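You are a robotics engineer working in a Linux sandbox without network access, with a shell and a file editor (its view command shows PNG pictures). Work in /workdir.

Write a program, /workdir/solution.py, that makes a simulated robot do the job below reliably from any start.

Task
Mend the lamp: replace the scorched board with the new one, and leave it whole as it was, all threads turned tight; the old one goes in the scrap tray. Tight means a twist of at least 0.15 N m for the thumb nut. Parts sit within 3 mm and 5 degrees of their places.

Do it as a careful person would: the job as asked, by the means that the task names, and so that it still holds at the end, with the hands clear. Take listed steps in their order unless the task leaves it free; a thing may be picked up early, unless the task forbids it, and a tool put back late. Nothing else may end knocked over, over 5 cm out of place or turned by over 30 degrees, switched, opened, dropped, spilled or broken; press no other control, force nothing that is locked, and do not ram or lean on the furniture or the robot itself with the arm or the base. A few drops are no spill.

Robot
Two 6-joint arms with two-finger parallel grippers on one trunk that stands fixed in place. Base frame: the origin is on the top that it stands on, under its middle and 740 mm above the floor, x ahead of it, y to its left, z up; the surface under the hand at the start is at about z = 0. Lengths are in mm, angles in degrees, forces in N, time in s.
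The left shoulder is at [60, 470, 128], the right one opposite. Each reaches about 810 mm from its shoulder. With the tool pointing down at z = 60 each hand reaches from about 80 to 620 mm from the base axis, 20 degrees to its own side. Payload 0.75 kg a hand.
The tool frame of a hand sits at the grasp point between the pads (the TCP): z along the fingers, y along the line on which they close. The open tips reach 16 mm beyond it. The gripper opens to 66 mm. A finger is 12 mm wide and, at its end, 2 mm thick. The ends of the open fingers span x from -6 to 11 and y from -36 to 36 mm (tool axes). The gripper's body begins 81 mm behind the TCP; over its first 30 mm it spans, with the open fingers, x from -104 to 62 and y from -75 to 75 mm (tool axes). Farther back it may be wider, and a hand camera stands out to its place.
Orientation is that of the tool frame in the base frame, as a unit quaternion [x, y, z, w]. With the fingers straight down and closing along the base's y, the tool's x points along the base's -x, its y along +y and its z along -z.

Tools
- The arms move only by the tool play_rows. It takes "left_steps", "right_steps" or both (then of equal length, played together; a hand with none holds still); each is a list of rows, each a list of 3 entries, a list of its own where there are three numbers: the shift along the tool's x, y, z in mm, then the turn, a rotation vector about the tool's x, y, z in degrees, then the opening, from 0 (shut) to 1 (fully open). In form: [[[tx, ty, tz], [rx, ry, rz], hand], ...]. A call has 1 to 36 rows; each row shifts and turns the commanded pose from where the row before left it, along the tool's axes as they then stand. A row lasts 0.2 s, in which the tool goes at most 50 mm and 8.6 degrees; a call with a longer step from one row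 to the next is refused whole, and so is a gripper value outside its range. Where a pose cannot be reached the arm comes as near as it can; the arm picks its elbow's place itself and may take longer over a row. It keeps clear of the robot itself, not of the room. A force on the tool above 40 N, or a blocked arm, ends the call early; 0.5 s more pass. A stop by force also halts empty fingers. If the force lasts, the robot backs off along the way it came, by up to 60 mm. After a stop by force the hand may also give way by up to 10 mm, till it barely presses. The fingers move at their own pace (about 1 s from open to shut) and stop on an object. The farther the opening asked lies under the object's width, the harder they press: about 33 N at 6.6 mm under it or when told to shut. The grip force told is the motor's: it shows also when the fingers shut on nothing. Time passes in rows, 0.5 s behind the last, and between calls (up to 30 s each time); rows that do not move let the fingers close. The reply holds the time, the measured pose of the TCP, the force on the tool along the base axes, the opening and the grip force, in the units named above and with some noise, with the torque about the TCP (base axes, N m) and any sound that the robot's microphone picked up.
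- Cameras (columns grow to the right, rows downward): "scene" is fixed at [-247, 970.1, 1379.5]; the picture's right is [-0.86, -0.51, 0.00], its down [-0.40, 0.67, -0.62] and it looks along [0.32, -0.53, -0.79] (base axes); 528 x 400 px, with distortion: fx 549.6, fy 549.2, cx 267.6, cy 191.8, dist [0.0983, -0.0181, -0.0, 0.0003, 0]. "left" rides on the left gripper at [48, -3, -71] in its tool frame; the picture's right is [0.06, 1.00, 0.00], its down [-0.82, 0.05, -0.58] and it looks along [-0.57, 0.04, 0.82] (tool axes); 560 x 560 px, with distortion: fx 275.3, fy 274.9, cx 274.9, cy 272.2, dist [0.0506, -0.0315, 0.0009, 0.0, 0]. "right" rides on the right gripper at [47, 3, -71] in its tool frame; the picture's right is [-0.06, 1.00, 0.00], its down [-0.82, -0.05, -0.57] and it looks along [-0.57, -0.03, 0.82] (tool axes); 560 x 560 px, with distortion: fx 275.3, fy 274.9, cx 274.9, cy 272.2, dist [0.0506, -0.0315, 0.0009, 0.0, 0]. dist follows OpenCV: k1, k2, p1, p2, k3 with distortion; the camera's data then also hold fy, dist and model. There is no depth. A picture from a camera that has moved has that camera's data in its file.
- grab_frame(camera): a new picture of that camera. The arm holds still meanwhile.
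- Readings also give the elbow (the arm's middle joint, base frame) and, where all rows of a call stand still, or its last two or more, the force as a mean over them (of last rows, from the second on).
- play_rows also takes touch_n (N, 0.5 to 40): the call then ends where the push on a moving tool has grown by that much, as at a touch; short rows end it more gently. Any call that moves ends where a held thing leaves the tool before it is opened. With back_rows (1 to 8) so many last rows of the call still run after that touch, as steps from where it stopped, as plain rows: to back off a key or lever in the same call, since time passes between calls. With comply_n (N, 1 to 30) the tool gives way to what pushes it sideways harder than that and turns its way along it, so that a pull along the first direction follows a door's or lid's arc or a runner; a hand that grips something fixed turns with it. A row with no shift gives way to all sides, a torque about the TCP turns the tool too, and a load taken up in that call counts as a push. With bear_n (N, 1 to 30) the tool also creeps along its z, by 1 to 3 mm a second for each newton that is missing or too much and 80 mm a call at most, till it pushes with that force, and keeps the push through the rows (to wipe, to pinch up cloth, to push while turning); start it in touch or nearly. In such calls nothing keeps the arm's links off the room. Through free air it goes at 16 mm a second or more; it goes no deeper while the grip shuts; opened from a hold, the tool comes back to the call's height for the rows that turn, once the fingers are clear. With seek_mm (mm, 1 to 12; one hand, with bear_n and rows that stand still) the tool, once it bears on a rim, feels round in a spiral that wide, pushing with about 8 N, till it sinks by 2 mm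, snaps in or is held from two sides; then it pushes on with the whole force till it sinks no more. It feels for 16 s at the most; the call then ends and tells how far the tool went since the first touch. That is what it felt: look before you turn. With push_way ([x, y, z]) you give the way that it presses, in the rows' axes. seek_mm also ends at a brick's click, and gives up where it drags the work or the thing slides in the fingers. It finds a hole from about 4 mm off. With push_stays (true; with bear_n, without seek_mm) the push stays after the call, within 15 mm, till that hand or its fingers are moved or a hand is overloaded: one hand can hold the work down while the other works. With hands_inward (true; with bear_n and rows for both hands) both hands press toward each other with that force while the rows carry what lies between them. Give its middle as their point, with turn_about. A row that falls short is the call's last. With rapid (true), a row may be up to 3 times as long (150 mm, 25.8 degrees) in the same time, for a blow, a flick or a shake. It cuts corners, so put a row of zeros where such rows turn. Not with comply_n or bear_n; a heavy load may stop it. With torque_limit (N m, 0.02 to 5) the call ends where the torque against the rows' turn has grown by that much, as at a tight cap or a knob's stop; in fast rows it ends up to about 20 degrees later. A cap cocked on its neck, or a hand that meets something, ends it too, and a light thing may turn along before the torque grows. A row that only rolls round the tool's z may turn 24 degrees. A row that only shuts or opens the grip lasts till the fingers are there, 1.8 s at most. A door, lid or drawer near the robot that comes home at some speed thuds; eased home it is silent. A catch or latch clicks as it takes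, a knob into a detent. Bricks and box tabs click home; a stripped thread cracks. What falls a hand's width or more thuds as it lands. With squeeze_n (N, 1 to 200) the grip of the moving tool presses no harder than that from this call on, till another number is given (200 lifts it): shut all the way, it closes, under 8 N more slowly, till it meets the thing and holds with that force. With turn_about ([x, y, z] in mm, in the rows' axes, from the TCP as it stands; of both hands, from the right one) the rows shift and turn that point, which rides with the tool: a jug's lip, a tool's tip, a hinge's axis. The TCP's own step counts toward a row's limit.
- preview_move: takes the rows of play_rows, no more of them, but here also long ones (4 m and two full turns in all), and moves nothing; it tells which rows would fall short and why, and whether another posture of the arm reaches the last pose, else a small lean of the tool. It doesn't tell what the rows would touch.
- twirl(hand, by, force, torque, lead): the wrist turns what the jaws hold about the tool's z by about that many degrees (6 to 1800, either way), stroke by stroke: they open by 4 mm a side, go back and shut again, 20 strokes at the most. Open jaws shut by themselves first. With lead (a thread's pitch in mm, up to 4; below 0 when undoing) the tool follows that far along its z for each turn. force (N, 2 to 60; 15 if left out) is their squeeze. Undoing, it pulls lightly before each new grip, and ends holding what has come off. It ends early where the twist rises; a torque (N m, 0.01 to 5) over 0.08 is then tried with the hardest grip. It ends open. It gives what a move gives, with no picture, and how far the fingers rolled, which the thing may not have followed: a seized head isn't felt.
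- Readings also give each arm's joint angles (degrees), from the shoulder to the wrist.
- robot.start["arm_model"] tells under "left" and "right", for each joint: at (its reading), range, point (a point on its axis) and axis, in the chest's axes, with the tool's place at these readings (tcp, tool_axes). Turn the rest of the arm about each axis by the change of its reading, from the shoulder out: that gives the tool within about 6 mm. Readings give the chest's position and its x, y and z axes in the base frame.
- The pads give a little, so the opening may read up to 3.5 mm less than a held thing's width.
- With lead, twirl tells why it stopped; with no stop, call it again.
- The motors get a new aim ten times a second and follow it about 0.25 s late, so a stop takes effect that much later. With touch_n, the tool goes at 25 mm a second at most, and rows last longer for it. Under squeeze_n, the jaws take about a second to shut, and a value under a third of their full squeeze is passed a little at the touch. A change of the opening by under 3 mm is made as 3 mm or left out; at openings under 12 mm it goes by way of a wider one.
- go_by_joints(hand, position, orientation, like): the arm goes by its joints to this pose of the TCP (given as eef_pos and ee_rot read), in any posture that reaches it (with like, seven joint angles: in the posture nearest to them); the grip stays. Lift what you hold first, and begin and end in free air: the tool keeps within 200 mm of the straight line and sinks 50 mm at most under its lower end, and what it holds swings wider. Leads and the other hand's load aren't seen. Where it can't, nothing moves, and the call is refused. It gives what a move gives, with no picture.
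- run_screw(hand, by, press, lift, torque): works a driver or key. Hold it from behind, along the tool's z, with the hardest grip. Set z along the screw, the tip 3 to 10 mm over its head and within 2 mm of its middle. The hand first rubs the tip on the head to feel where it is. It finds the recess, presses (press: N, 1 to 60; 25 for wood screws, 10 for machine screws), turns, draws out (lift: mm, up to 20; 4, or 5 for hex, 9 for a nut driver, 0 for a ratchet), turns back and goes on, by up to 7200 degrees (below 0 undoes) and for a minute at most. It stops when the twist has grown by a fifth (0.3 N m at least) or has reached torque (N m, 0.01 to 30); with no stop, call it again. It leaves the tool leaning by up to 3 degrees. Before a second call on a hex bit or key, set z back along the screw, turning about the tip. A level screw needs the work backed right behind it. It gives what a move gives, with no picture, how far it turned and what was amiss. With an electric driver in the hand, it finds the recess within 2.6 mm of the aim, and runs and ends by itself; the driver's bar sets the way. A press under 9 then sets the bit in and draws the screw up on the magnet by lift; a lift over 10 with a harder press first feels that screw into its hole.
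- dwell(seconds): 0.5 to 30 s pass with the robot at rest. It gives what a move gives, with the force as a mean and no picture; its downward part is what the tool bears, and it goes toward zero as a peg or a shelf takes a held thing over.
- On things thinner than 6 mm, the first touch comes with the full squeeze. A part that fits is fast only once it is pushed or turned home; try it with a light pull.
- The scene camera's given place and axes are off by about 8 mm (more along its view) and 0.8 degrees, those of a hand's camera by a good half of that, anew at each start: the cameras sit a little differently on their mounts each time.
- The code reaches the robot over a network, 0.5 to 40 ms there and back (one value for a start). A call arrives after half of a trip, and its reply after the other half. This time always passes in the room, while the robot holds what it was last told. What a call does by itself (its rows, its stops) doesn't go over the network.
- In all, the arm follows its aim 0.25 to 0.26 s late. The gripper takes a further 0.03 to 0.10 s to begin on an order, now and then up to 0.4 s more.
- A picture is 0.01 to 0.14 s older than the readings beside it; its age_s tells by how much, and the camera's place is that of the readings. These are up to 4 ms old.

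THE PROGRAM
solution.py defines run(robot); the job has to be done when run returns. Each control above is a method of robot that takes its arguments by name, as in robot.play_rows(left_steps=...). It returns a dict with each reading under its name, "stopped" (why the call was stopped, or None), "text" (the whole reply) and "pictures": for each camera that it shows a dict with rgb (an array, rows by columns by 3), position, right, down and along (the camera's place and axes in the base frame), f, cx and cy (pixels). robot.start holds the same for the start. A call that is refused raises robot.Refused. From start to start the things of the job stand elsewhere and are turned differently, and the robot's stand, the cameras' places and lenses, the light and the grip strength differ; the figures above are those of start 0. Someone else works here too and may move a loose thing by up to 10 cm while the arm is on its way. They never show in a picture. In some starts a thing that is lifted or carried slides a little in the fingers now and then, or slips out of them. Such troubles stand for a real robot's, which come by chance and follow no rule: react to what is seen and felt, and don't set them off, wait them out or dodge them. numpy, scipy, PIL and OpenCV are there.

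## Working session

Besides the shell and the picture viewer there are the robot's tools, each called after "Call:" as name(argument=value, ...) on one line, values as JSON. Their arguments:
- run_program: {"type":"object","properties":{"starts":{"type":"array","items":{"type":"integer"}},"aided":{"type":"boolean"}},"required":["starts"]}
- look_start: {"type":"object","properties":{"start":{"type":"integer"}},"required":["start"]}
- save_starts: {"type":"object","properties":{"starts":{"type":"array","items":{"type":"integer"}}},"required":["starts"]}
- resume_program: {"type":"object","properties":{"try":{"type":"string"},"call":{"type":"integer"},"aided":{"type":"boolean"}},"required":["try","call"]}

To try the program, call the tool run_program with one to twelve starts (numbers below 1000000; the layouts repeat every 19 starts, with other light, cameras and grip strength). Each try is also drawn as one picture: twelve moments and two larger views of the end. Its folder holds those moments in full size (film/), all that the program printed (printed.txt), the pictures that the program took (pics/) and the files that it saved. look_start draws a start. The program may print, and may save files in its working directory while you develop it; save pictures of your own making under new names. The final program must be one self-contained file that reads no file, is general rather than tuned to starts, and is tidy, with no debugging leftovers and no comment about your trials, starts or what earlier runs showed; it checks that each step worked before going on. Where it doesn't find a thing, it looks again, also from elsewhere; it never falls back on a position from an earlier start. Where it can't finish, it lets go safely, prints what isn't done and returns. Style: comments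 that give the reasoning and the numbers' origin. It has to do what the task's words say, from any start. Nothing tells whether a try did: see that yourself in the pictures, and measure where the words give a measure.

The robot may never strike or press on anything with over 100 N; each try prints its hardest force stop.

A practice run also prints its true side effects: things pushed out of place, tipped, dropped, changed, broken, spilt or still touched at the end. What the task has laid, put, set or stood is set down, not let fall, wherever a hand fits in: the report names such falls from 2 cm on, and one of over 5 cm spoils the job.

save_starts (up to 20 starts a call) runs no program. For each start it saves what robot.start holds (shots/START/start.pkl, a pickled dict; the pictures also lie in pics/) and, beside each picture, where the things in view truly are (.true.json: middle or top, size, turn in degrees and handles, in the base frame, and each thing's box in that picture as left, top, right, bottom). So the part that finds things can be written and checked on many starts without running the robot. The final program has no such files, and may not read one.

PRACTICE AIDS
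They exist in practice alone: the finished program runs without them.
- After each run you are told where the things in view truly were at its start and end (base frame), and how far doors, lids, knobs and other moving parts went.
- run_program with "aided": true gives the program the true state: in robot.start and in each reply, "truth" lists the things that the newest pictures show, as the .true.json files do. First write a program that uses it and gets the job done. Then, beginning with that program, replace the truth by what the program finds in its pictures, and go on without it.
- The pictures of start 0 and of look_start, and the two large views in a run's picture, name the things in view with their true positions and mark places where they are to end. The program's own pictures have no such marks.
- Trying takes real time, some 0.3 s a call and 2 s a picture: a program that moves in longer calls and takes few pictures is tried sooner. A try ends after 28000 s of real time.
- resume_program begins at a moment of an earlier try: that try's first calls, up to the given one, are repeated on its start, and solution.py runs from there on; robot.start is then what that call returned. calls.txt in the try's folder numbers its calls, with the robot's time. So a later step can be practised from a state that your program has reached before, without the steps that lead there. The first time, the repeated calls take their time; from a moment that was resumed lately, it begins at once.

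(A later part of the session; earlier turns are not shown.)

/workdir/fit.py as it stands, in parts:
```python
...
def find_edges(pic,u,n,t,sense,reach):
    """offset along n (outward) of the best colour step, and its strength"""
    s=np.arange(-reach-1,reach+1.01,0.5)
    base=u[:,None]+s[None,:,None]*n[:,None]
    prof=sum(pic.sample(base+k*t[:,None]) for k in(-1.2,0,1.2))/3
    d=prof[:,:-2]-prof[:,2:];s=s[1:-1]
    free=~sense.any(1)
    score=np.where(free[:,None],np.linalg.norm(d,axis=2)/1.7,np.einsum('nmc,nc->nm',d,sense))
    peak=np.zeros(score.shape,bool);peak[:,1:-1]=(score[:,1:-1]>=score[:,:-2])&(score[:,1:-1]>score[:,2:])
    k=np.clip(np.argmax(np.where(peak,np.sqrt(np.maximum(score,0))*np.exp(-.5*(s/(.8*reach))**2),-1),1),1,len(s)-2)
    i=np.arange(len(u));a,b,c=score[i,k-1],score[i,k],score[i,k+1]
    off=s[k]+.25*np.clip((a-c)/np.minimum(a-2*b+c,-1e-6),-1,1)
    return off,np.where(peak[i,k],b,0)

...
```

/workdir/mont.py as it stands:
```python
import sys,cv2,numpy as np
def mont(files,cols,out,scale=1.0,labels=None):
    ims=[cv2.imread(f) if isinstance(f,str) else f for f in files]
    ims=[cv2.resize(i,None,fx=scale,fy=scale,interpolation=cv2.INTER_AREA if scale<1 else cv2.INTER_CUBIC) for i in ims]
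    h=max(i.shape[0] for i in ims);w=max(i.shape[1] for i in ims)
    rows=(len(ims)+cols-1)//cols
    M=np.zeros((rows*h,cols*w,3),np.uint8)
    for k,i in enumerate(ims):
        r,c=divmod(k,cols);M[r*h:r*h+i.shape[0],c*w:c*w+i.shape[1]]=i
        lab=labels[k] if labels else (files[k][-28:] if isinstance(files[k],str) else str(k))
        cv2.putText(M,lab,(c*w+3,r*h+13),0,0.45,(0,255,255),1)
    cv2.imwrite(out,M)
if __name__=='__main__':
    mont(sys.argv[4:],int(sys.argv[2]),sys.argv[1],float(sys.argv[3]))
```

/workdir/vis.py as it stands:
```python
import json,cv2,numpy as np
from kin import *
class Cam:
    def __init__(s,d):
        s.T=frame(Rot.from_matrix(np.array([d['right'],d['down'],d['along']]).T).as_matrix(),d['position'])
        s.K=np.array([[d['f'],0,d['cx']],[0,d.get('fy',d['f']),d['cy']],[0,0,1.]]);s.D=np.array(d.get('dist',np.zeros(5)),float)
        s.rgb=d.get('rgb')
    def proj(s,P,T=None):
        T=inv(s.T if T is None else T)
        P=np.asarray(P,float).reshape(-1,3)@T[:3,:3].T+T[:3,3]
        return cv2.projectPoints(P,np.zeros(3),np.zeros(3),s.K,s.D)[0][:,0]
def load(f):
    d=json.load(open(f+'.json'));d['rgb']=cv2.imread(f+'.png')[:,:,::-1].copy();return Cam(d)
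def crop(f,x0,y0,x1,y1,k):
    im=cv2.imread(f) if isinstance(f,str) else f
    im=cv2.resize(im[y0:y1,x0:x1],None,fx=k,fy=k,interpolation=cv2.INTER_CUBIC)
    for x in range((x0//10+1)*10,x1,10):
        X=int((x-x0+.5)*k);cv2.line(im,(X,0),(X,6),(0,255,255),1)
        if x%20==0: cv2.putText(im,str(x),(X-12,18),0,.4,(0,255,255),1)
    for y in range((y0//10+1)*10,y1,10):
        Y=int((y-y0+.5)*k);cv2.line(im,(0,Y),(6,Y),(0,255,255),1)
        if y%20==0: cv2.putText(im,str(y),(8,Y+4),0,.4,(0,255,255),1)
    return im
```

```bash
cd /workdir; mkdir -p src old; mv t[2-9].py t1[01].py vis.py body.py old/
cat > src/a_base.py <<'E'
import cv2
import numpy as np
from scipy.optimize import least_squares
from scipy.spatial.transform import Rotation


class Trouble(Exception):
    """A step did not work and could not be put right."""


# ---------------------------------------------------------------- geometry

def turn(vector):
    return Rotation.from_rotvec(vector).as_matrix()


def rotvec(matrix):
    return Rotation.from_matrix(matrix).as_rotvec()


def frame(rotation=np.eye(3), origin=(0, 0, 0)):
    pose = np.eye(4)
    pose[:3, :3] = rotation
    pose[:3, 3] = origin
    return pose


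def shift(x=0.0, y=0.0, z=0.0):
    return frame(origin=(x, y, z))


def spin(axis, degrees):
    return frame(turn(np.eye(3)["xyz".index(axis)] * np.radians(degrees)))


def flat(x, y, yaw, z=0.0):
    """The pose of something that lies level."""
    return shift(x, y, z) @ spin("z", yaw)


def inv(pose):
    return frame(pose[:3, :3].T, -pose[:3, :3].T @ pose[:3, 3])


def apply(pose, points):
    return np.asarray(points, float) @ pose[:3, :3].T + pose[:3, 3]


def twist(six):
    return frame(turn(six[3:]), six[:3])


def untwist(pose):
    return np.r_[pose[:3, 3], rotvec(pose[:3, :3])]


def unit(v):
    return v / np.maximum(np.linalg.norm(v, axis=-1, keepdims=True), 1e-12)


def yaw_of(pose):
    return np.degrees(np.arctan2(pose[1, 0], pose[0, 0]))


def tilt_of(pose):
    return np.degrees(np.arccos(min(1.0, abs(pose[2, 2]))))


def levelled(pose, z):
    return flat(pose[0, 3], pose[1, 3], yaw_of(pose), z)


def wrap(degrees, period=360.0):
    return (degrees + period / 2) % period - period / 2


def apart(a, b):
    """Distance of two poses, seen from above."""
    return float(np.hypot(*(a[:2, 3] - b[:2, 3])))


# Fingers straight down; the camera then looks along the +x of the frame that this is put on.
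DOWN = spin("y", 180)
E
cat > src/b_vision.py <<'E'


# ---------------------------------------------------------------- pictures

class Picture:
    """One camera picture, its lens and (as .pose) where the camera is believed to be."""

    def __init__(self, data):
        axes = np.array([data["right"], data["down"], data["along"]], float).T
        self.pose = frame(Rotation.from_matrix(axes).as_matrix(), data["position"])
        self.focal = np.array([data["f"], data.get("fy", data["f"])], float)
        self.centre = np.array([data["cx"], data["cy"]], float)
        self.dist = np.array(data.get("dist", np.zeros(5)), float)
        self.rgb = np.asarray(data["rgb"])
        self.smooth = cv2.GaussianBlur(self.rgb.astype(np.float32), (0, 0), 0.7)
        self.size = np.array(self.rgb.shape[1::-1])
        self.hidden = np.zeros(self.rgb.shape[:2], np.uint8)

    def pixel(self, points):
        """Project points given in the camera's frame."""
        depth = np.maximum(points[..., 2], 1e-3)
        x, y = points[..., 0] / depth, points[..., 1] / depth
        k1, k2, p1, p2, k3 = self.dist
        r2 = np.minimum(x * x + y * y, 2.2)  # beyond the picture's corner the polynomial folds back
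        gain = 1 + r2 * (k1 + r2 * (k2 + r2 * k3))
        bent = [x * gain + 2 * p1 * x * y + p2 * (r2 + 2 * x * x),
                y * gain + p1 * (r2 + 2 * y * y) + 2 * p2 * x * y]
        return np.stack(bent, -1) * self.focal + self.centre

    def shows(self, points):
        """Pixels of points in the camera's frame, and whether each is in the picture and not behind a finger."""
        pixels = self.pixel(points)
        ok = (points[..., 2] > 15) & (pixels > 3).all(-1) & (pixels < self.size - 4).all(-1)
        whole = np.clip(np.round(pixels), 0, self.size - 1).astype(int)
        return pixels, ok & (self.hidden[whole[..., 1], whole[..., 0]] == 0)

    def sample(self, pixels, image=None):
        pixels = np.clip(pixels, -9, 9999).astype(np.float32)
        return cv2.remap(self.smooth if image is None else image, pixels[..., 0], pixels[..., 1],
                         cv2.INTER_LINEAR, borderMode=cv2.BORDER_REPLICATE)


# An edge is a row of 12 numbers: point, tangent, outward direction, and the way in RGB
# in which the inside differs from the outside (zeros: any way).
RED, DARK, PALE, ANY = (1, -0.5, -0.5), (-0.3, -0.3, -0.5), (-0.3, 0.6, 0.6), (0, 0, 0)


def edge_rows(points, tangent, outward, sense):
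    return np.hstack([points] + [np.broadcast_to(v, points.shape) for v in (tangent, outward, sense)])


def line(start, end, outward, sense, pitch=3.0):
    start, end = np.array(start, float), np.array(end, float)
    count = max(2, int(np.linalg.norm(end - start) / pitch))
    points = start + (end - start) * ((np.arange(count) + 0.5) / count)[:, None]
    return edge_rows(points, unit(end - start), outward, sense)


def ring(centre, radius, sense, count=20):
    angle = (np.arange(count) + 0.5) * 2 * np.pi / count
    outward = np.c_[np.cos(angle), np.sin(angle), 0 * angle]
    return edge_rows(np.array(centre) + radius * outward, np.cross([0, 0, 1], outward), outward, sense)


def outline(box, eye, sense, rounding=0.0, pitch=3.0):
    """The silhouette of a box (centre, half sizes) with rounded edges, as seen from eye."""
    centre, core = np.array(box[0], float), np.array(box[1], float) - rounding
    rows = [np.zeros((0, 12))]
    for a in range(3):
        along, b, c = np.eye(3)[a], (a + 1) % 3, (a + 2) % 3
        for side_b, side_c in ((-1, -1), (-1, 1), (1, -1), (1, 1)):
            middle = centre + np.eye(3)[b] * side_b * core[b] + np.eye(3)[c] * side_c * core[c]
            sight = (eye - middle) * (1 - along)
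            lean = min(1.0, rounding / np.linalg.norm(sight))
            for hand in (-1, 1):
                outward = hand * np.cross(along, unit(sight)) * np.sqrt(1 - lean ** 2) + unit(sight) * lean
                if outward[b] * side_b > 0 and outward[c] * side_c > 0:
                    at = middle + rounding * outward
                    rows.append(line(at - along * core[a], at + along * core[a], outward, sense, pitch))
    return np.vstack(rows)


def crosses(eye, points, box, margin=0.0, beyond=False):
    """Whether the sight lines to points meet a box on their way (or, with beyond, anywhere)."""
    sight = points - eye
    sight = np.where(abs(sight) < 1e-9, 1e-9, sight)
    half = np.array(box[1]) + margin
    near, far = (box[0] - half - eye) / sight, (box[0] + half - eye) / sight
    enter, leave = np.minimum(near, far).max(1), np.maximum(near, far).min(1)
    return (enter < leave) & (leave > 0) & (beyond | (enter < 1))


def clear_of(edges, eye, boxes, margin=0.0, beyond=False):
    for box in boxes:
        edges = edges[~crosses(eye, edges[:, :3], box, margin, beyond)]
    return edges


def measure_edges(picture, pose, edges, reach):
    """Look across each visible model edge, reach pixels to either side, for the colour step that suits it.

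    Returns the model points, the pixels found, the normals in the picture and a weight from 0 to 1."""
    pixels, ok = picture.shows(apply(pose, edges[:, :3]))
    edges, pixels = edges[ok], pixels[ok]
    if len(edges) == 0:
        return edges[:, :3], pixels, pixels, np.zeros(0)
    tangent = unit(picture.pixel(apply(pose, edges[:, :3] + 0.1 * edges[:, 3:6])) - pixels)
    normal = tangent[:, ::-1] * [1, -1]
    outward = picture.pixel(apply(pose, edges[:, :3] + 0.1 * edges[:, 6:9])) - pixels
    normal *= np.where((outward * normal).sum(1) < 0, -1, 1)[:, None]
    steps = np.arange(-reach - 1, reach + 1.01, 0.5)
    across = pixels[:, None] + steps[None, :, None] * normal[:, None]
    profile = sum(picture.sample(across + k * tangent[:, None]) for k in (-1.2, 0, 1.2)) / 3
    slope, steps = profile[:, :-2] - profile[:, 2:], steps[1:-1]
    sense = edges[:, 9:12]
    score = np.where(sense.any(1)[:, None], np.einsum("nmc,nc->nm", slope, sense),
                     np.linalg.norm(slope, axis=2) / np.sqrt(3))
    peak = np.zeros(score.shape, bool)
    peak[:, 1:-1] = (score[:, 1:-1] >= score[:, :-2]) & (score[:, 1:-1] > score[:, 2:])
    merit = np.sqrt(np.maximum(score, 0)) * np.exp(-0.5 * (steps / (0.8 * reach)) ** 2)
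    best = np.clip(np.argmax(np.where(peak, merit, -1), 1), 1, len(steps) - 2)
    each = np.arange(len(edges))
    left, top, right = score[each, best - 1], score[each, best], score[each, best + 1]
    offset = steps[best] + 0.25 * np.clip((left - right) / np.minimum(left - 2 * top + right, -1e-6), -1, 1)
    # Grain makes steps of about 2 grey levels per pixel; from 12 on an edge counts fully.
    weight = np.where(peak[each, best], np.clip((top - 2) / 10, 0, 1), 0)
    return edges[:, :3], pixels + offset[:, None] * normal, normal, weight


class Fit:
    """A fitted pose, the share of its edges that the pictures bear out, and how firmly they pin it."""

    def __init__(self, pose, share=0.0, count=0, firmness=np.zeros((6, 6))):
        self.pose, self.share, self.count, self.firmness = pose, share, count, firmness


def fit_pose(sights, guess, sigma, reaches=(10, 6, 3, 2, 2), start=None):
    """Lay a body's model edges on those in pictures.

    sights: (picture, the camera's pose, edges as a function of the eye in the body's frame).
    sigma says how far the body may lie off the guess: mm along and degrees about its own axes."""
    prior = np.diag(1 / (np.array(sigma, float) * np.r_[1, 1, 1, [np.pi / 180] * 3]) ** 2)
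    pose = guess if start is None else start
    for reach in reaches:
        found = []
        for picture, camera, edges in sights:
            seen = inv(camera) @ pose
            found.append(measure_edges(picture, seen, edges(inv(seen)[:3, 3]), reach))
        weight = np.concatenate([f[3] for f in found])
        if len(weight) < 8:
            return Fit(pose)

        def misses(at):
            return np.concatenate([((pixels - picture.pixel(apply(inv(camera) @ at, points))) * normal).sum(1)
                                   for (picture, camera, _), (points, pixels, normal, _) in zip(sights, found)])

        miss = misses(pose)
        slopes = np.stack([(miss - misses(pose @ twist(np.eye(6)[k] * step))) / step
                           for k, step in enumerate([1e-2] * 3 + [1e-4] * 3)], 1)
        for round_ in range(4):
            scale = max(0.5, reach / (2 + round_))
            trust = weight / (1 + (miss / scale) ** 2) ** 2 / (2 * scale) ** 2
            firmness = slopes.T @ (slopes * trust[:, None])
            pull = slopes.T @ (trust * miss) + prior @ untwist(inv(pose) @ guess)
            pose = pose @ twist(np.linalg.solve(firmness + prior, pull))
            miss = misses(pose)
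    good = (abs(miss) < 1) & (weight > 0.25)
    return Fit(pose, good.mean(), int(good.sum()), firmness)


def from_above(picture, pose, half, step):
    """The picture as it lies on the xy plane of pose: colours, where they are known, and the points."""
    x, y = np.meshgrid(np.arange(-half[0], half[0] + step / 2, step), np.arange(-half[1], half[1] + step / 2, step))
    points = apply(pose, np.stack([x, y, 0 * x], -1))
    pixels, known = picture.shows(apply(inv(picture.pose), points))
    return picture.sample(pixels), known, points


def is_red(rgb):
    r, g, b = np.moveaxis(rgb, -1, 0)
    return (r - g > 0.16 * r + 6) & (g - b < 0.6 * (r - g))


def is_green(rgb):
    r, g, b = np.moveaxis(rgb, -1, 0)
    return (g - r > 0.1 * g + 3) & (g - b > 0.1 * g + 3)


def is_yellow(rgb):
    r, g, b = np.moveaxis(rgb, -1, 0)
    return (g - b > 0.3 * r + 6) & (r > g)


def find_slab(picture, test, size, around, span, yaws, step=2.0):
    """Where a level oblong of one colour lies within span of the pose around (in its xy plane).

    Returns the pose and a score: 1 where all of it is seen in that colour and none of its surroundings."""
    reach = span + size[0] / 2 + 12
    rgb, known, points = from_above(picture, around, (reach, reach), step)
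    votes = np.where(known, np.where(test(rgb), 1.0, -1.0), 0.0).astype(np.float32)
    radius = int(np.hypot(size[0] + 24, size[1] + 24) / 2 / step)
    x, y = np.meshgrid(*[np.arange(-radius, radius + 1) * step] * 2)
    near = np.linalg.norm(points[..., :2] - around[:2, 3], axis=-1) <= span
    coloured, other = np.maximum(votes, 0), np.maximum(-votes, 0)
    best = (around, -1.0)
    for yaw in yaws:
        c, s = np.cos(np.radians(yaw)), np.sin(np.radians(yaw))
        out = np.maximum(abs(c * x + s * y) - size[0] / 2, abs(c * y - s * x) - size[1] / 2)
        inside, rim = (out <= 0).astype(np.float32), ((out > 0) & (out < 12)).astype(np.float32)
        score = (cv2.filter2D(coloured, -1, inside - rim, borderType=cv2.BORDER_CONSTANT)
                 - 0.5 * cv2.filter2D(other, -1, inside, borderType=cv2.BORDER_CONSTANT)) / inside.sum()
        score[~near] = -1
        at = np.unravel_index(np.argmax(score), score.shape)
        if score[at] > best[1]:
            best = (frame(around[:3, :3], points[at]) @ spin("z", yaw), float(score[at]))
    return best
E
cat > src/c_parts.py <<'E'


# ---------------------------------------------------------------- the parts
# Each part's frame lies in the middle of its underside, x along its length. Sizes are in mm.

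STUD_X, STUD_TOP = 103.0, 65.0
CASE_TOP, LENS_SEAT, NUT_SEAT = 32.0, 50.0, 55.0
CASE_BOX = ((0, 0, 16), (125, 40, 16))
FLANGE_BOX = ((0, 0, 2.5), (115, 26, 2.5))
DOME_BOX = ((0, 0, 9), (75, 26, 6))
NUT_BOX = ((0, 0, 8), (11, 11, 8))


def moved(box, x=0.0, z=0.0):
    return np.array(box[0]) + [x, 0, z], box[1]


def lifted(edges, x=0.0, z=0.0):
    return edges + np.r_[x, 0, z, np.zeros(9)]


def nut_edges(eye):
    return np.vstack([ring((0, 0, 16), 11, ANY), ring((0, 0, 16), 3.15, DARK, 10)])


def lamp_edges(eye):
    """The lamp with its lens on; the nuts' places are left out, since their sides mirror the lens."""
    nuts = [moved(NUT_BOX, x, NUT_SEAT) for x in (-STUD_X, STUD_X)]
    lens = outline(moved(FLANGE_BOX, z=LENS_SEAT), eye, RED)
    lens = clear_of(lens, eye, nuts + [moved(DOME_BOX, z=LENS_SEAT)], 1.0, True)
    case = outline(CASE_BOX, eye, DARK, 3.0, 5.0)
    case = clear_of(case[case[:, 2] > 10], eye, nuts + [((0, 0, 48.5), (115, 26, 16.5))], 1.5, True)
    return np.vstack([lens, case])


def whole_lamp_edges(eye):
    return np.vstack([lamp_edges(eye)] + [lifted(nut_edges(eye), x, NUT_SEAT) for x in (-STUD_X, STUD_X)])


# A fingertip's corners in the tool's frame, and how its two visible long edges run back from
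# them, per mm of z: fitted to hand camera pictures at several openings.
TIP_Z, TIP_NEAR, TIP_FAR, TIP_THICK = 16.0, 8.3, -1.55, 2.0
OUTER_RUN, INNER_RUN = np.array([0.199, 0.437, -1]), np.array([-0.366, 0.102, -1])


def finger_lines(width):
    """For the +y finger: near corner, far corner, and points far up its outer and inner edges."""
    near, far = np.array([TIP_NEAR, width / 2 - 0.13, TIP_Z]), np.array([TIP_FAR, width / 2 - 0.13, TIP_Z])
    back = near + [0, TIP_THICK, 0]
    return near, far, back + np.outer(np.linspace(0, 45, 16), OUTER_RUN), far + np.outer(np.linspace(0, 75, 26), INNER_RUN)


def finger_edges(width):
    near, far, outer, inner = finger_lines(width)
    one = np.vstack([line(near - [1, 0, 0], far + [1, 0, 0], (0, -1, 0.3), DARK, 0.8),
                     line(outer[1], outer[10], (1, 0, 0), DARK, 1.5),
                     line(inner[1], inner[15], (0, -1, 0), DARK, 2.0)])
    return np.vstack([one, one * np.r_[[1, -1, 1] * 3, 1, 1, 1]])


def finger_mask(picture, mount, width):
    """The part of a hand camera's picture that the fingers may hide, with 4 pixels to spare."""
    mask = np.zeros(picture.rgb.shape[:2], np.uint8)
    near, _, outer, inner = finger_lines(width)
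    for side in (-1, 1):
        tip, out, inside = (picture.pixel(apply(inv(mount), p * [1, side, 1])) for p in (near, outer, inner))
        wing = picture.centre[0] + side * picture.size[0]
        corners = [[wing, out[-1, 1]], [wing, 2 * picture.size[1]], [inside[-1, 0], 2 * picture.size[1]]]
        cv2.fillPoly(mask, [np.round(np.vstack([tip, out, corners, inside[::-1]])).astype(np.int32)], 1)
    return cv2.dilate(mask, np.ones((9, 9), np.uint8))
E
cat > src/d_arm.py <<'E'


# ---------------------------------------------------------------- the arms

OPEN = 66.0
REAL_JOINTS = [0, 1, 3, 4, 5, 6]  # the third of the seven angles is always 0


class Arm:
    """One arm. Poses given to it are true poses; it keeps track of how they differ from its readings."""

    def __init__(self, robot, side):
        self.robot, self.side = robot, side
        model = robot.start["arm_model"][side]
        chest = np.array([0, 0, robot.start["chest position"][2]])
        self.zero = np.array(model["at"])[REAL_JOINTS]
        self.pivots = np.array(model["point"])[REAL_JOINTS] + chest
        self.axes = unit(np.array(model["axis"])[REAL_JOINTS])
        self.range = np.array(model["range"])[REAL_JOINTS]
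        self.tool = frame(Rotation.from_matrix(np.array(model["tool_axes"]).T).as_matrix(), model["tcp"] + chest)
        self.shoulder = self.pivots[1]
        self.offsets = np.zeros(6)  # true joint angles less those read
        self.read(robot.start)
        self.command = self.joints.copy()
        self.opening = 1.0
        self.mount = inv(self.forward(self.joints)) @ Picture(robot.start["pictures"][side]).pose
        self.slack = np.array([0.15, 0.6, 0.35, 0.25, 0.25, 0.3])

    def forward(self, joints, with_slopes=False):
        pose, pivots, axes = np.eye(4), [], []
        for pivot, axis, angle in zip(self.pivots, self.axes, np.radians(joints - self.zero)):
            pivots.append(apply(pose, pivot))
            axes.append(pose[:3, :3] @ axis)
            rotation = turn(axis * angle)
            pose = pose @ frame(rotation, pivot - rotation @ pivot)
        pose = pose @ self.tool
        if not with_slopes:
            return pose
        return pose, np.vstack([np.cross(axes, pose[:3, 3] - pivots).T, np.transpose(axes)])

    def inverse(self, pose, joints):
        """Joint angles for a pose, starting from joints; a degree counts like 3.5 mm, as at the wrist."""
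        weights = np.array([1, 1, 1, 200, 200, 200.0])
        for _ in range(60):
            now, slopes = self.forward(joints, True)
            miss = weights * np.r_[pose[:3, 3] - now[:3, 3], rotvec(pose[:3, :3] @ now[:3, :3].T)]
            slopes = slopes * weights[:, None]
            step = np.degrees(np.linalg.solve(slopes.T @ slopes + 9 * np.eye(6), slopes.T @ miss))
            joints = joints + step * min(1.0, 15 / max(abs(step).max(), 1e-9))
            if abs(step).max() < 1e-3:
                break
        return joints

    def read(self, reply):
        self.reply = reply
        pose = frame(Rotation.from_quat(reply[self.side + "_ee_rot"]).as_matrix(), reply[self.side + "_eef_pos"])
        # The pose is told more finely than the joint angles are.
        self.joints = self.inverse(pose, np.array(reply[self.side + "_joint angles"], float)[REAL_JOINTS])
        self.width = reply[self.side + "_grip_width"]

    @property
    def pose(self):
        return self.forward(self.joints + self.offsets)

    def solve(self, pose):
        """The readings at which the tool is truly at pose, with the elbow up and the wrist unflipped."""
        out = pose[:2, 3] - self.shoulder[:2]
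        waist = np.degrees(np.arctan2(out[1], out[0])) * self.axes[0, 2]
        seed = np.array([waist, 5.0, 90.0, 0.0, 85.0, 0.0])
        seed[5] = np.degrees(rotvec(self.forward(seed)[:3, :3].T @ pose[:3, :3]) @ (self.tool[:3, :3].T @ self.axes[5]))
        joints = self.inverse(pose, seed) - self.offsets
        joints[5] = wrap(joints[5])
        return joints

    def follow(self, path, rest=0, **options):
        """Command a list of joint angles, one to a row, then rest for some rows."""
        path = list(path) + [path[-1]] * rest
        for first in range(0, len(path), 36):
            rows, before = [], self.forward(self.command)
            for joints in path[first:first + 36]:
                after = self.forward(joints)
                step = untwist(inv(before) @ after)
                rows.append([step[:3].tolist(), np.degrees(step[3:]).tolist(), float(self.opening)])
                before = after
            self.read(self.robot.play_rows(**{self.side + "_steps": rows}, **options))
            self.command = joints.copy()
            if self.reply["stopped"]:
                self.command = self.joints.copy()
                return False
        return True

    def path_to(self, joints, stride):
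        """Rows from the present command to joints, none longer than stride mm or a fifth of that in degrees."""
        count = 1
        while True:
            path = np.linspace(self.command, joints, count + 1)
            poses = [self.forward(q) for q in path]
            steps = np.array([untwist(inv(a) @ b) for a, b in zip(poses, poses[1:])])
            excess = max(np.linalg.norm(steps[:, :3], axis=1).max() / stride,
                         np.degrees(np.linalg.norm(steps[:, 3:], axis=1)).max() / min(8.0, stride / 3))
            if excess <= 1:
                return path[1:]
            count = max(count + 1, int(count * excess))

    def move(self, pose, stride=35.0, rest=0):
        return self.follow(self.path_to(self.solve(pose), stride), rest)

    def grip(self, width, rest=1, **options):
        self.opening = float(np.clip(width / OPEN, 0, 1))
        return self.follow([self.command], rest, **options)

    def settle(self, pose, within=0.5, height=1.5, tries=8):
        """Bring the tool to pose by the readings: a joint only follows a command that leads it by its slack."""
        goal = self.solve(pose)
        for _ in range(tries):
            miss = untwist(inv(pose) @ self.pose)
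            if np.hypot(*miss[:2]) < within and abs(miss[2]) < height and np.degrees(abs(miss[3:]).max()) < 0.6 * within:
                return True
            before, need = self.joints.copy(), goal - self.joints
            active = abs(need) > within * np.array([0.08, 0.2 * height / within, 0.1, 0.2, 0.2, 0.25])
            aim = np.where(active, goal + np.sign(need) * self.slack, self.joints)
            self.follow(self.path_to(aim, 10.0), 1)
            short = (goal - self.joints) * np.sign(need)
            self.slack = np.clip(self.slack + np.where(active, np.clip(0.6 * short, -0.25, 0.25), 0), 0.0, 2.0)
        return False

    def look(self):
        picture = Picture(self.robot.grab_frame(camera=self.side)["pictures"][self.side])
        picture.joints, picture.width, picture.hand = self.joints.copy(), self.width, self.pose
        picture.pose = picture.hand @ self.mount
        picture.hidden = finger_mask(picture, self.mount, self.width)
        return picture

    def find_mount(self):
        """Find where the camera sits on the hand, from the fingers at two openings."""
        pictures = []
        for width in (24.0, OPEN):
            self.grip(width, 2)
            pictures.append(self.look())
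            pictures[-1].hidden[:] = 0
        sights = [(p, self.mount, lambda eye, w=p.width: finger_edges(w)) for p in pictures]
        view = self.mount[:3, 2]
        fits = [fit_pose(sights, np.eye(4), (15, 15, 15, 0.5, 0.5, 0.5), (24, 16, 10, 6, 3, 2, 2), shift(*(view * depth)))
                for depth in (-12, 0, 12)]
        best = max(fits, key=lambda fit: fit.count)
        if best.share < 0.7:
            return False
        self.mount = inv(best.pose) @ self.mount
        self.mount_firmness = best.firmness
        return True
E
cat > src/e_job.py <<'E'


def calibrate(arm, lamp, pictures):
    """Joint offsets, camera mount and the lamp's place, from pictures of the lamp."""
    mount = arm.mount
    radians = np.r_[1, 1, 1, [np.pi / 180] * 3]
    fingers = np.linalg.cholesky(arm.mount_firmness + np.diag((np.r_[0.1, 0.1, 0.1, 2, 2, 2] / radians) ** 2)).T
    seen = [(p, inv(p.pose) @ fit.pose, np.linalg.cholesky(fit.firmness + 1e-6 * np.eye(6)).T) for p, fit in pictures]

    def misses(x):
        at = lamp @ flat(*x[12:15])
        rows = [x[:6] / [1.0, 0.5, 0.7, 3, 2, 3], fingers @ (x[6:12] * radians)]
        for picture, in_camera, firm in seen:
            camera = arm.forward(picture.joints + x[:6]) @ twist(x[6:12] * radians) @ mount
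            rows.append(0.7 * firm @ untwist(inv(camera @ in_camera) @ at))
        return np.concatenate(rows)

    result = least_squares(misses, np.r_[arm.offsets, np.zeros(9)], loss="soft_l1", f_scale=2.0)
    x = result.x
    print("cal", arm.side, x.round(2), round(result.cost, 1))
    return x[:6], twist(x[6:12] * radians) @ mount, lamp @ flat(*x[12:15])
E
cat > dev.py <<'E'


# ======================= practice harness (never in the final program)
import pickle, os, time
np.set_printoptions(precision=2, suppress=True, linewidth=200)
_fit_pose = fit_pose
_n = [0]
def overlay(picture, seen, edges, k=2):
    im = cv2.resize(picture.rgb[:, :, ::-1], None, fx=k, fy=k, interpolation=cv2.INTER_CUBIC)
    pts, px, nrm, w = measure_edges(picture, seen, edges(inv(seen)[:3, 3]), 2)
    if len(pts):
        u = picture.pixel(apply(seen, pts)); g = (abs(((px - u) * nrm).sum(1)) < 1) & (w > .25)
        for a, b in zip(u, g):
            cv2.circle(im, tuple(int(v) for v in np.round(((a + .5) * k - .5) * 8)), 9, (0, 255, 0) if b else (255, 0, 255), -1, cv2.LINE_AA, 3)
    return im
class Spy:
    def __init__(s, robot):
        s._r = robot; s.start = robot.start; s.Refused = robot.Refused; s.n = 0; s.truth = robot.start.get('truth'); s.t = 0
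    def __getattr__(s, name):
        f = getattr(s._r, name)
        def g(**kw):
            r = f(**kw); s.n += 1; s.t = r.get('time', s.t)
            if r.get('truth'): s.truth = r['truth']
            if r.get('stopped') or name not in ('play_rows', 'grab_frame', 'dwell'):
                print('  [call %d %s]' % (s.n, name), {k: v for k, v in kw.items() if 'steps' not in k}, 'stopped:', r.get('stopped'), '|', ' / '.join(l for l in r['text'].split('\n') if not l.startswith(('left_', 'right_', 'chest'))))
            for l in r['text'].split('\n'):
                if 'sound' in l or 'heard' in l: print('  [call %d]' % s.n, l)
            return r
        return g
def truth(robot, *names):
    for t in robot.truth or []:
        if 'centre' in t and any(n in t['name'] for n in names): print('   truth', t['name'], t['centre'], t['yaw'], t['tilt'], t['size'] if 'scorch' in t['name'] else '')
def checkpoint(robot, name, state):
    class P(pickle.Pickler):
        def persistent_id(s, o):
            if o is robot: return 'robot'
            if isinstance(o, type) or type(o).__name__ == 'function':
                if globals().get(getattr(o, '__name__', '')) is o and getattr(o, '__module__', None) == Arm.__module__: return 'g:' + o.__name__
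            return None
    with open('ck_%s.pkl' % name, 'wb') as f: P(f).dump((robot.n, state))
    print('CHECKPOINT', name, 'call', robot.n, 't', robot.t)
def restore(robot, path):
    class U(pickle.Unpickler):
        def persistent_load(s, i): return robot if i == 'robot' else globals()[i[2:]]
    robot.n, state = U(open(path, 'rb')).load()
    return state
E
cat > build.py <<'E'
import sys,glob
s=''.join(open(f).read() for f in sorted(glob.glob('/workdir/src/*.py')))
open('/workdir/lib.py','w').write(s+open('/workdir/dev.py').read())
if len(sys.argv)>1: s+=open('/workdir/dev.py').read()+'\n'+''.join(open(a).read() for a in sys.argv[1:])
open('/workdir/solution.py','w').write(s)
compile(s,'solution.py','exec')
E
cat > x1.py <<'E'
def run(robot):
    robot=Spy(robot)
    L,R=Arm(robot,'left'),Arm(robot,'right')
    t=[x for x in robot.start['truth'] if x['name']=='lamp case'][0]
    lamp=flat(*t['centre'][:2],t['yaw'])
    R.move(flat(250,-370,20,220)@DOWN)
    L.move(flat(250,330,-30,250)@DOWN@spin('y',25))
    m0=L.mount; print(L.find_mount(),untwist(L.mount@inv(m0)))
    pics=[]
    for x,y,z,yaw in((-20,30,220,90),(-50,0,180,0),(30,20,170,100),(-90,-10,150,-15),(-60,20,160,60)):
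        L.move(lamp@flat(x,y,yaw,z)@DOWN,rest=1)
        p=L.look()
        g,sc=find_slab(p,is_red,(230,52),lamp@shift(z=58),60,np.arange(-12,13,2))
        f=fit_pose([(p,p.pose,whole_lamp_edges)],g@shift(z=-58),(10,10,10,4,4,4),(16,10,6,3,2,2))
        print(sc,f.share,f.count)
        if f.share>.75:pics.append((p,f))
    L.offsets,L.mount,lamp=calibrate(L,lamp,pics)
    print(lamp[:3,3],yaw_of(lamp))
    checkpoint(robot,'cal',(L,R,lamp))
    nut=lamp@shift(-103,0,55)
    for z in(60,35):
        goal=nut@flat(0,0,60,z)@DOWN
        L.move(goal);n=robot.n;print(L.settle(goal),robot.n-n,untwist(inv(goal)@L.pose)*[1,1,1,57,57,57],L.slack)
        p=L.look()
        f=fit_pose([(p,p.pose,whole_lamp_edges)],lamp,(5,5,1,.3,.3,2));print(f.share,f.count,untwist(inv(lamp)@f.pose)*[1,1,1,57,57,57])
        nut=f.pose@shift(-103,0,55)
    L.grip(34)
    goal=nut@flat(0,0,60,19)@DOWN
    L.move(goal,stride=8);n=robot.n;print(L.settle(goal),robot.n-n,untwist(inv(goal)@L.pose)*[1,1,1,57,57,57],L.slack)
    L.look()
    checkpoint(robot,'atnut',(L,R,lamp,goal))
    L.grip(0);print(L.width,L.reply['left_grasp_force'],untwist(inv(goal)@L.pose)*[1,1,1,57,57,57]);L.look()
    for i in range(3):
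        r=robot.twirl(hand='left',by=-1440,lead=-1.0,force=30);L.read(r)
        print(L.width,L.joints,untwist(inv(goal)@L.pose)*[1,1,1,57,57,57]);L.look();truth(robot,'nut','case')
        if L.width<24:break
E
python3 build.py x1.py
```

```text
(no output)
```

Call:
run_program(starts=[0], aided=true)

```text
start 0: the program ran to its end; ended at 249 s after 55 calls; force stops 0; side effects: none; picture: runs/005_start0/film.png
truly, at the start (base frame, mm): lamp case middle [359.0, 108.0, 33.0], turned -120.0 degrees; new board middle [205.0, 326.0, 6.0], turned 113.0 degrees; lamp reflector middle [359.0, 108.0, 41.0], turned -120.0 degrees; lamp lens middle [359.0, 108.0, 57.0], turned -120.0 degrees; thumb nut middle [411.0, 197.0, 63.0], turned -120.0 degrees; thumb nut middle [306.0, 19.0, 63.0], turned -120.0 degrees; scrap tray top [315.0, -210.0, 4.0], turned -109.0 degrees; scrap tray middle [315.0, -210.0, 14.0], turned -109.0 degrees; leaflet middle [613.0, 164.0, 133.0], turned -91.0 degrees
truly, at the end (base frame, mm): lamp case middle [357.0, 109.0, 33.0], turned -120.0 degrees; new board middle [205.0, 326.0, 6.0], turned 113.0 degrees; lamp reflector middle [357.0, 109.0, 41.0], turned -120.0 degrees; lamp lens middle [357.0, 109.0, 58.0], turned -120.0 degrees; thumb nut middle [408.0, 198.0, 67.0], turned -72.0 degrees; thumb nut middle [307.0, 19.0, 63.0], turned -119.0 degrees; scrap tray top [315.0, -210.0, 4.0], turned -109.0 degrees; leaflet middle [613.0, 164.0, 133.0], turned -91.0 degrees; scrap tray middle [315.0, -210.0, 14.0], turned -109.0 degrees
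True [-5.82  0.23 10.77 -0.    0.01  0.  ]
0.7352055907249451 0.9910714285714286 222
0.7208291292190552 0.9954128440366973 217
0.7475760579109192 0.9950980392156863 203
0.7280173897743225 0.7457627118644068 176
0.5444667339324951 1.0 154
cal left [-0.   -0.17  0.18  1.44 -0.12  1.04  0.02  0.01 -0.03  0.03  0.12  0.02  4.91 -1.39 -0.81] 2.3
[355.34 104.44   0.  ] -120.81172086568446
CHECKPOINT cal call 16 t 24.4
False 8 [ 0.43 -0.05  2.02  0.13  0.4   0.04] [0.15 0.96 0.27 0.3  0.   0.3 ]
1.0 123 [ 0.46  0.37 -0.79 -0.2  -0.04  0.06]
False 8 [-0.47  0.33  1.02  0.06  0.21 -0.15] [0.06 1.08 0.16 0.34 0.12 0.36]
1.0 119 [ 0.17  0.4  -0.79 -0.27  0.03 -0.02]
False 8 [-0.79  0.13  0.14 -0.16 -0.27 -0.14] [0.14 1.14 0.49 0.42 0.   0.22]
CHECKPOINT atnut call 47 t 51.3
19.5 33.3 [-0.97 -0.19  0.12  0.09 -0.29 -0.14]
  [call 50 twirl] {'hand': 'left', 'by': -1440, 'lead': -1.0, 'force': 30} stopped: None | time: 116.2 / fingers rolled: -710.0 / strokes: 6
31.0 [ 38.45  21.93  89.81  -1.31  68.72 144.99] [   1.69   -0.44   -0.56   -0.09    0.2  -167.63]
   truth lamp case [358.0, 108.0, 33.0] -120.0 0 
   truth thumb nut [410.0, 197.0, 65.0] -138.0 0 
   truth thumb nut [307.0, 19.0, 63.0] -120.0 0 
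  [call 52 twirl] {'hand': 'left', 'by': -1440, 'lead': -1.0, 'force': 30} stopped: None | time: 187.5 / fingers rolled: -491.0 / strokes: 6
30.0 [ 38.53  22.14  89.66  -1.5   69.34 162.05] [  3.14  -1.02   0.37   1.19  -0.3  173.67]
   truth lamp case [358.0, 108.0, 33.0] -120.0 0 
   truth thumb nut [409.0, 198.0, 66.0] -3.0 0 
   truth thumb nut [307.0, 19.0, 63.0] -120.0 0 
  [call 54 twirl] {'hand': 'left', 'by': -1440, 'lead': -1.0, 'force': 30} stopped: None | time: 248.8 / fingers rolled: -304.0 / strokes: 5
52.1 [ 38.57  22.2   89.5   -1.59  69.64 150.13] [   3.33   -1.16   -0.02   -1.46    0.42 -172.52]
   truth lamp case [357.0, 109.0, 33.0] -120.0 0 
   truth thumb nut [408.0, 198.0, 67.0] -72.0 0 
   truth thumb nut [307.0, 19.0, 63.0] -119.0 0
```

```bash
cd /workdir; d=$(ls -d runs/* | tail -1); echo $d; cat $d/printed.txt; ls $d/pics | grep png
```

```text
runs/005_start0
True [-5.82  0.23 10.77 -0.    0.01  0.  ]
0.7352055907249451 0.9910714285714286 222
0.7208291292190552 0.9954128440366973 217
0.7475760579109192 0.9950980392156863 203
0.7280173897743225 0.7457627118644068 176
0.5444667339324951 1.0 154
cal left [-0.   -0.17  0.18  1.44 -0.12  1.04  0.02  0.01 -0.03  0.03  0.12  0.02  4.91 -1.39 -0.81] 2.3
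[355.34 104.44   0.  ] -120.81172086568446
CHECKPOINT cal call 16 t 24.4
False 8 [ 0.43 -0.05  2.02  0.13  0.4   0.04] [0.15 0.96 0.27 0.3  0.   0.3 ]
1.0 123 [ 0.46  0.37 -0.79 -0.2  -0.04  0.06]
False 8 [-0.47  0.33  1.02  0.06  0.21 -0.15] [0.06 1.08 0.16 0.34 0.12 0.36]
1.0 119 [ 0.17  0.4  -0.79 -0.27  0.03 -0.02]
False 8 [-0.79  0.13  0.14 -0.16 -0.27 -0.14] [0.14 1.14 0.49 0.42 0.   0.22]
CHECKPOINT atnut call 47 t 51.3
19.5 33.3 [-0.97 -0.19  0.12  0.09 -0.29 -0.14]
  [call 50 twirl] {'hand': 'left', 'by': -1440, 'lead': -1.0, 'force': 30} stopped: None | time: 116.2 / fingers rolled: -710.0 / strokes: 6
31.0 [ 38.45  21.93  89.81  -1.31  68.72 144.99] [   1.69   -0.44   -0.56   -0.09    0.2  -167.63]
   truth lamp case [358.0, 108.0, 33.0] -120.0 0 
   truth thumb nut [410.0, 197.0, 65.0] -138.0 0 
   truth thumb nut [307.0, 19.0, 63.0] -120.0 0 
  [call 52 twirl] {'hand': 'left', 'by': -1440, 'lead': -1.0, 'force': 30} stopped: None | time: 187.5 / fingers rolled: -491.0 / strokes: 6
30.0 [ 38.53  22.14  89.66  -1.5   69.34 162.05] [  3.14  -1.02   0.37   1.19  -0.3  173.67]
   truth lamp case [358.0, 108.0, 33.0] -120.0 0 
   truth thumb nut [409.0, 198.0, 66.0] -3.0 0 
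   truth thumb nut [307.0, 19.0, 63.0] -120.0 0 
  [call 54 twirl] {'hand': 'left', 'by': -1440, 'lead': -1.0, 'force': 30} stopped: None | time: 248.8 / fingers rolled: -304.0 / strokes: 5
52.1 [ 38.57  22.2   89.5   -1.59  69.64 150.13] [   3.33   -1.16   -0.02   -1.46    0.42 -172.52]
   truth lamp case [357.0, 109.0, 33.0] -120.0 0 
   truth thumb nut [408.0, 198.0, 67.0] -72.0 0 
   truth thumb nut [307.0, 19.0, 63.0] -119.0 0 
000_left.png
000_right.png
000_scene.png
005_left.png
007_left.png
009_left.png
012_left.png
014_left.png
017_left.png
019_left.png
031_left.png
042_left.png
055_left.png
057_left.png
060_left.png
063_left.png
066_left.png
```

```bash
cd /workdir; d=runs/005_start0/pics; python3 mont.py v/a.png 3 0.9 $d/{042,055,057,060,063,066}_left.png; cat runs/005_start0/calls.txt | tail -8
```

```text
48 52.6 s play_rows
49 52.6 s grab_frame
50 116.2 s twirl
51 116.2 s grab_frame
52 187.5 s twirl
53 187.5 s grab_frame
54 248.8 s twirl
55 248.8 s grab_frame
```

View /workdir/v/a.png

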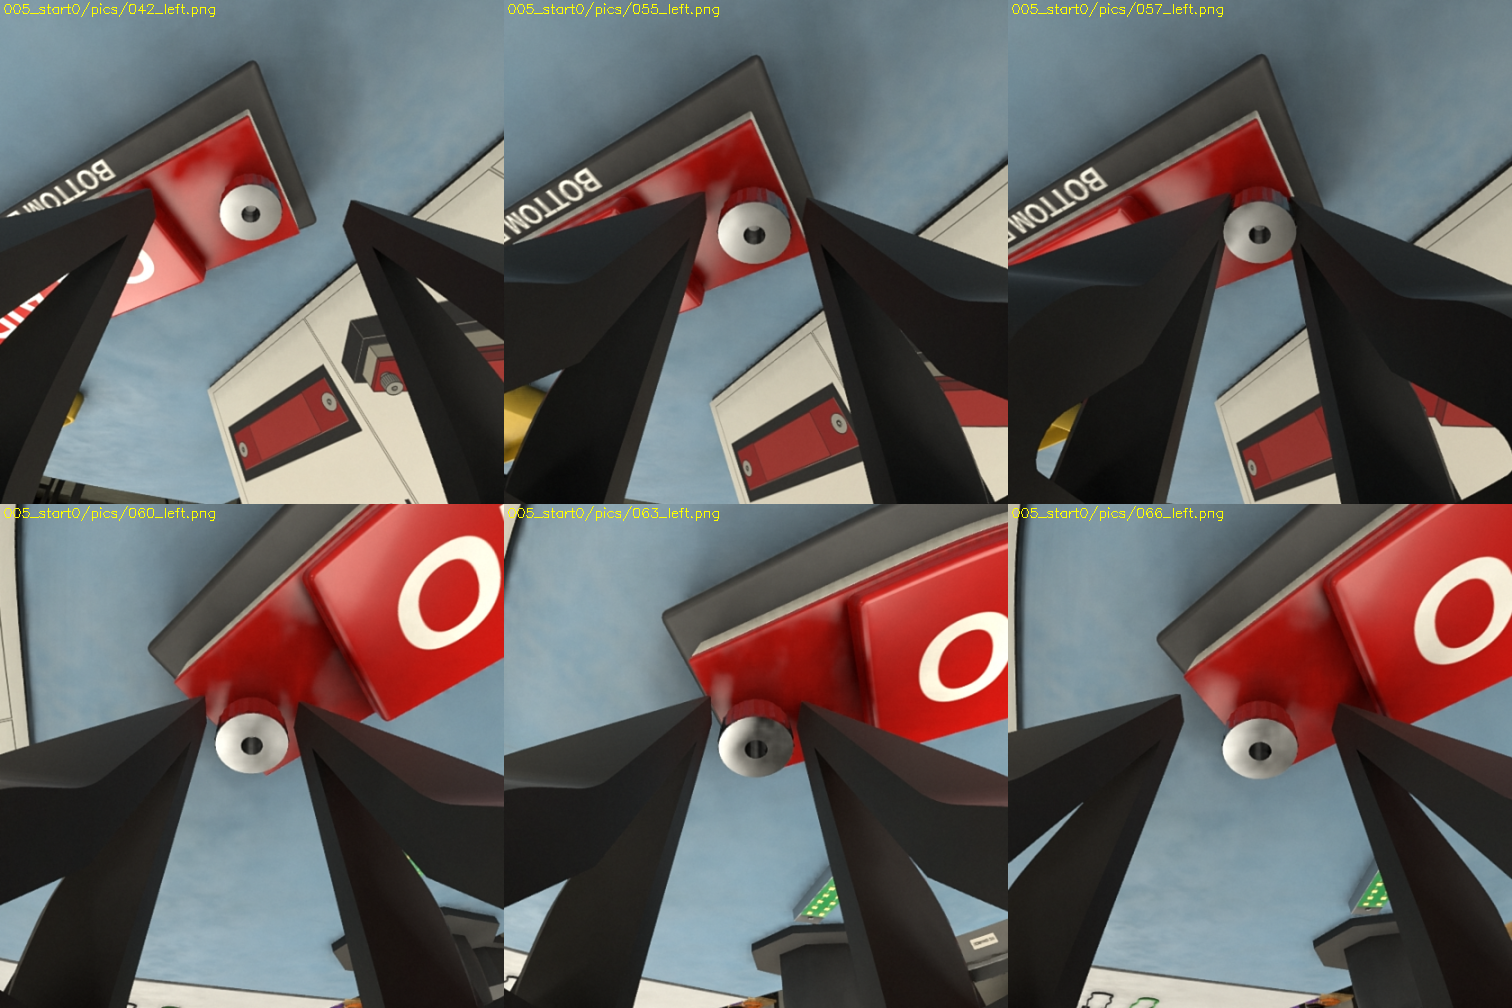

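View /workdir/runs/005_start0/film.png

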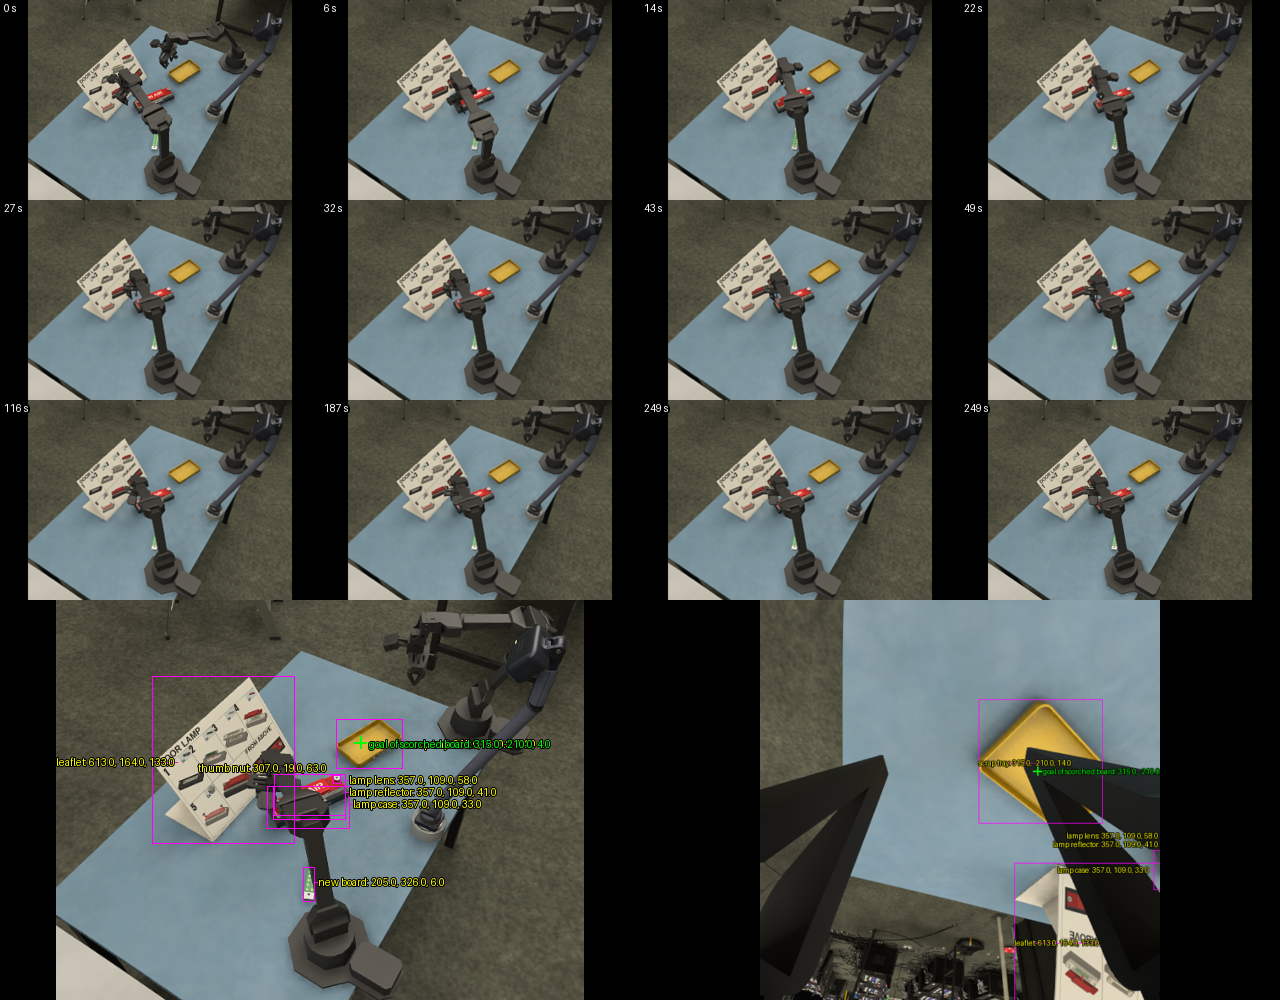

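```bash
cd /workdir; cat > x2.py <<'E'
def roll(arm,to,rest=1,step=23.0,**kw):
    n=int(np.ceil(abs(to-arm.command[5])/step)) or 1
    q=arm.command.copy();q[5]=to
    return arm.follow(np.linspace(arm.command,q,n+1)[1:],rest,**kw)
D=np.array([1,1,1,57.3,57.3,57.3])
def nutlook(L,lamp,h):
    p=L.look()
    f=fit_pose([(p,p.pose,lamp_edges)],lamp,(5,5,1,.3,.3,2))
    g=fit_pose([(p,p.pose,nut_edges)],f.pose@shift(-103,0,55+h),(.5,.5,3,.3,.3,.1),(6,3,2,2))
    print('  lamp',f.share,untwist(inv(lamp)@f.pose)*D,'nut',g.share,(inv(f.pose)@g.pose)[:3,3],'in hand',(inv(p.hand)@g.pose)[:3,3])
    return f.pose,(inv(f.pose)@g.pose)[2,3]-55
def run(robot):
    robot=Spy(robot)
    L,R,lamp,goal=restore(robot,'/workdir/runs/005_start0/ck_atnut.pkl')
    h=0
    for i in range(13):
        roll(L,-150)
        L.grip(0)
        if i==0:
            for a in range(-146,-120,4):
                roll(L,a,0);print(a,L.joints[5],L.reply['left_wrist_torque'])
        roll(L,150)
        print(i,L.width,L.joints,(L.pose@inv(goal)@shift(*goal[:3,3]))[:3,3]-goal[:3,3],L.reply['left_ft_force'],L.reply['left_wrist_torque'],robot.t)
        lamp,h=nutlook(L,lamp,h+.8);truth(robot,'nut','case')
        checkpoint(robot,'s%d'%i,(L,R,lamp,goal,h))
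        L.grip(32)
        if i%2:
            g=lamp@shift(-103,0,55+h+19)@DOWN
            q=L.solve(g);q[5]=L.command[5];g=L.forward(q+L.offsets);L.settle(g,.8,1.0,3)
E
python3 build.py x2.py
```

```text
(no output)
```

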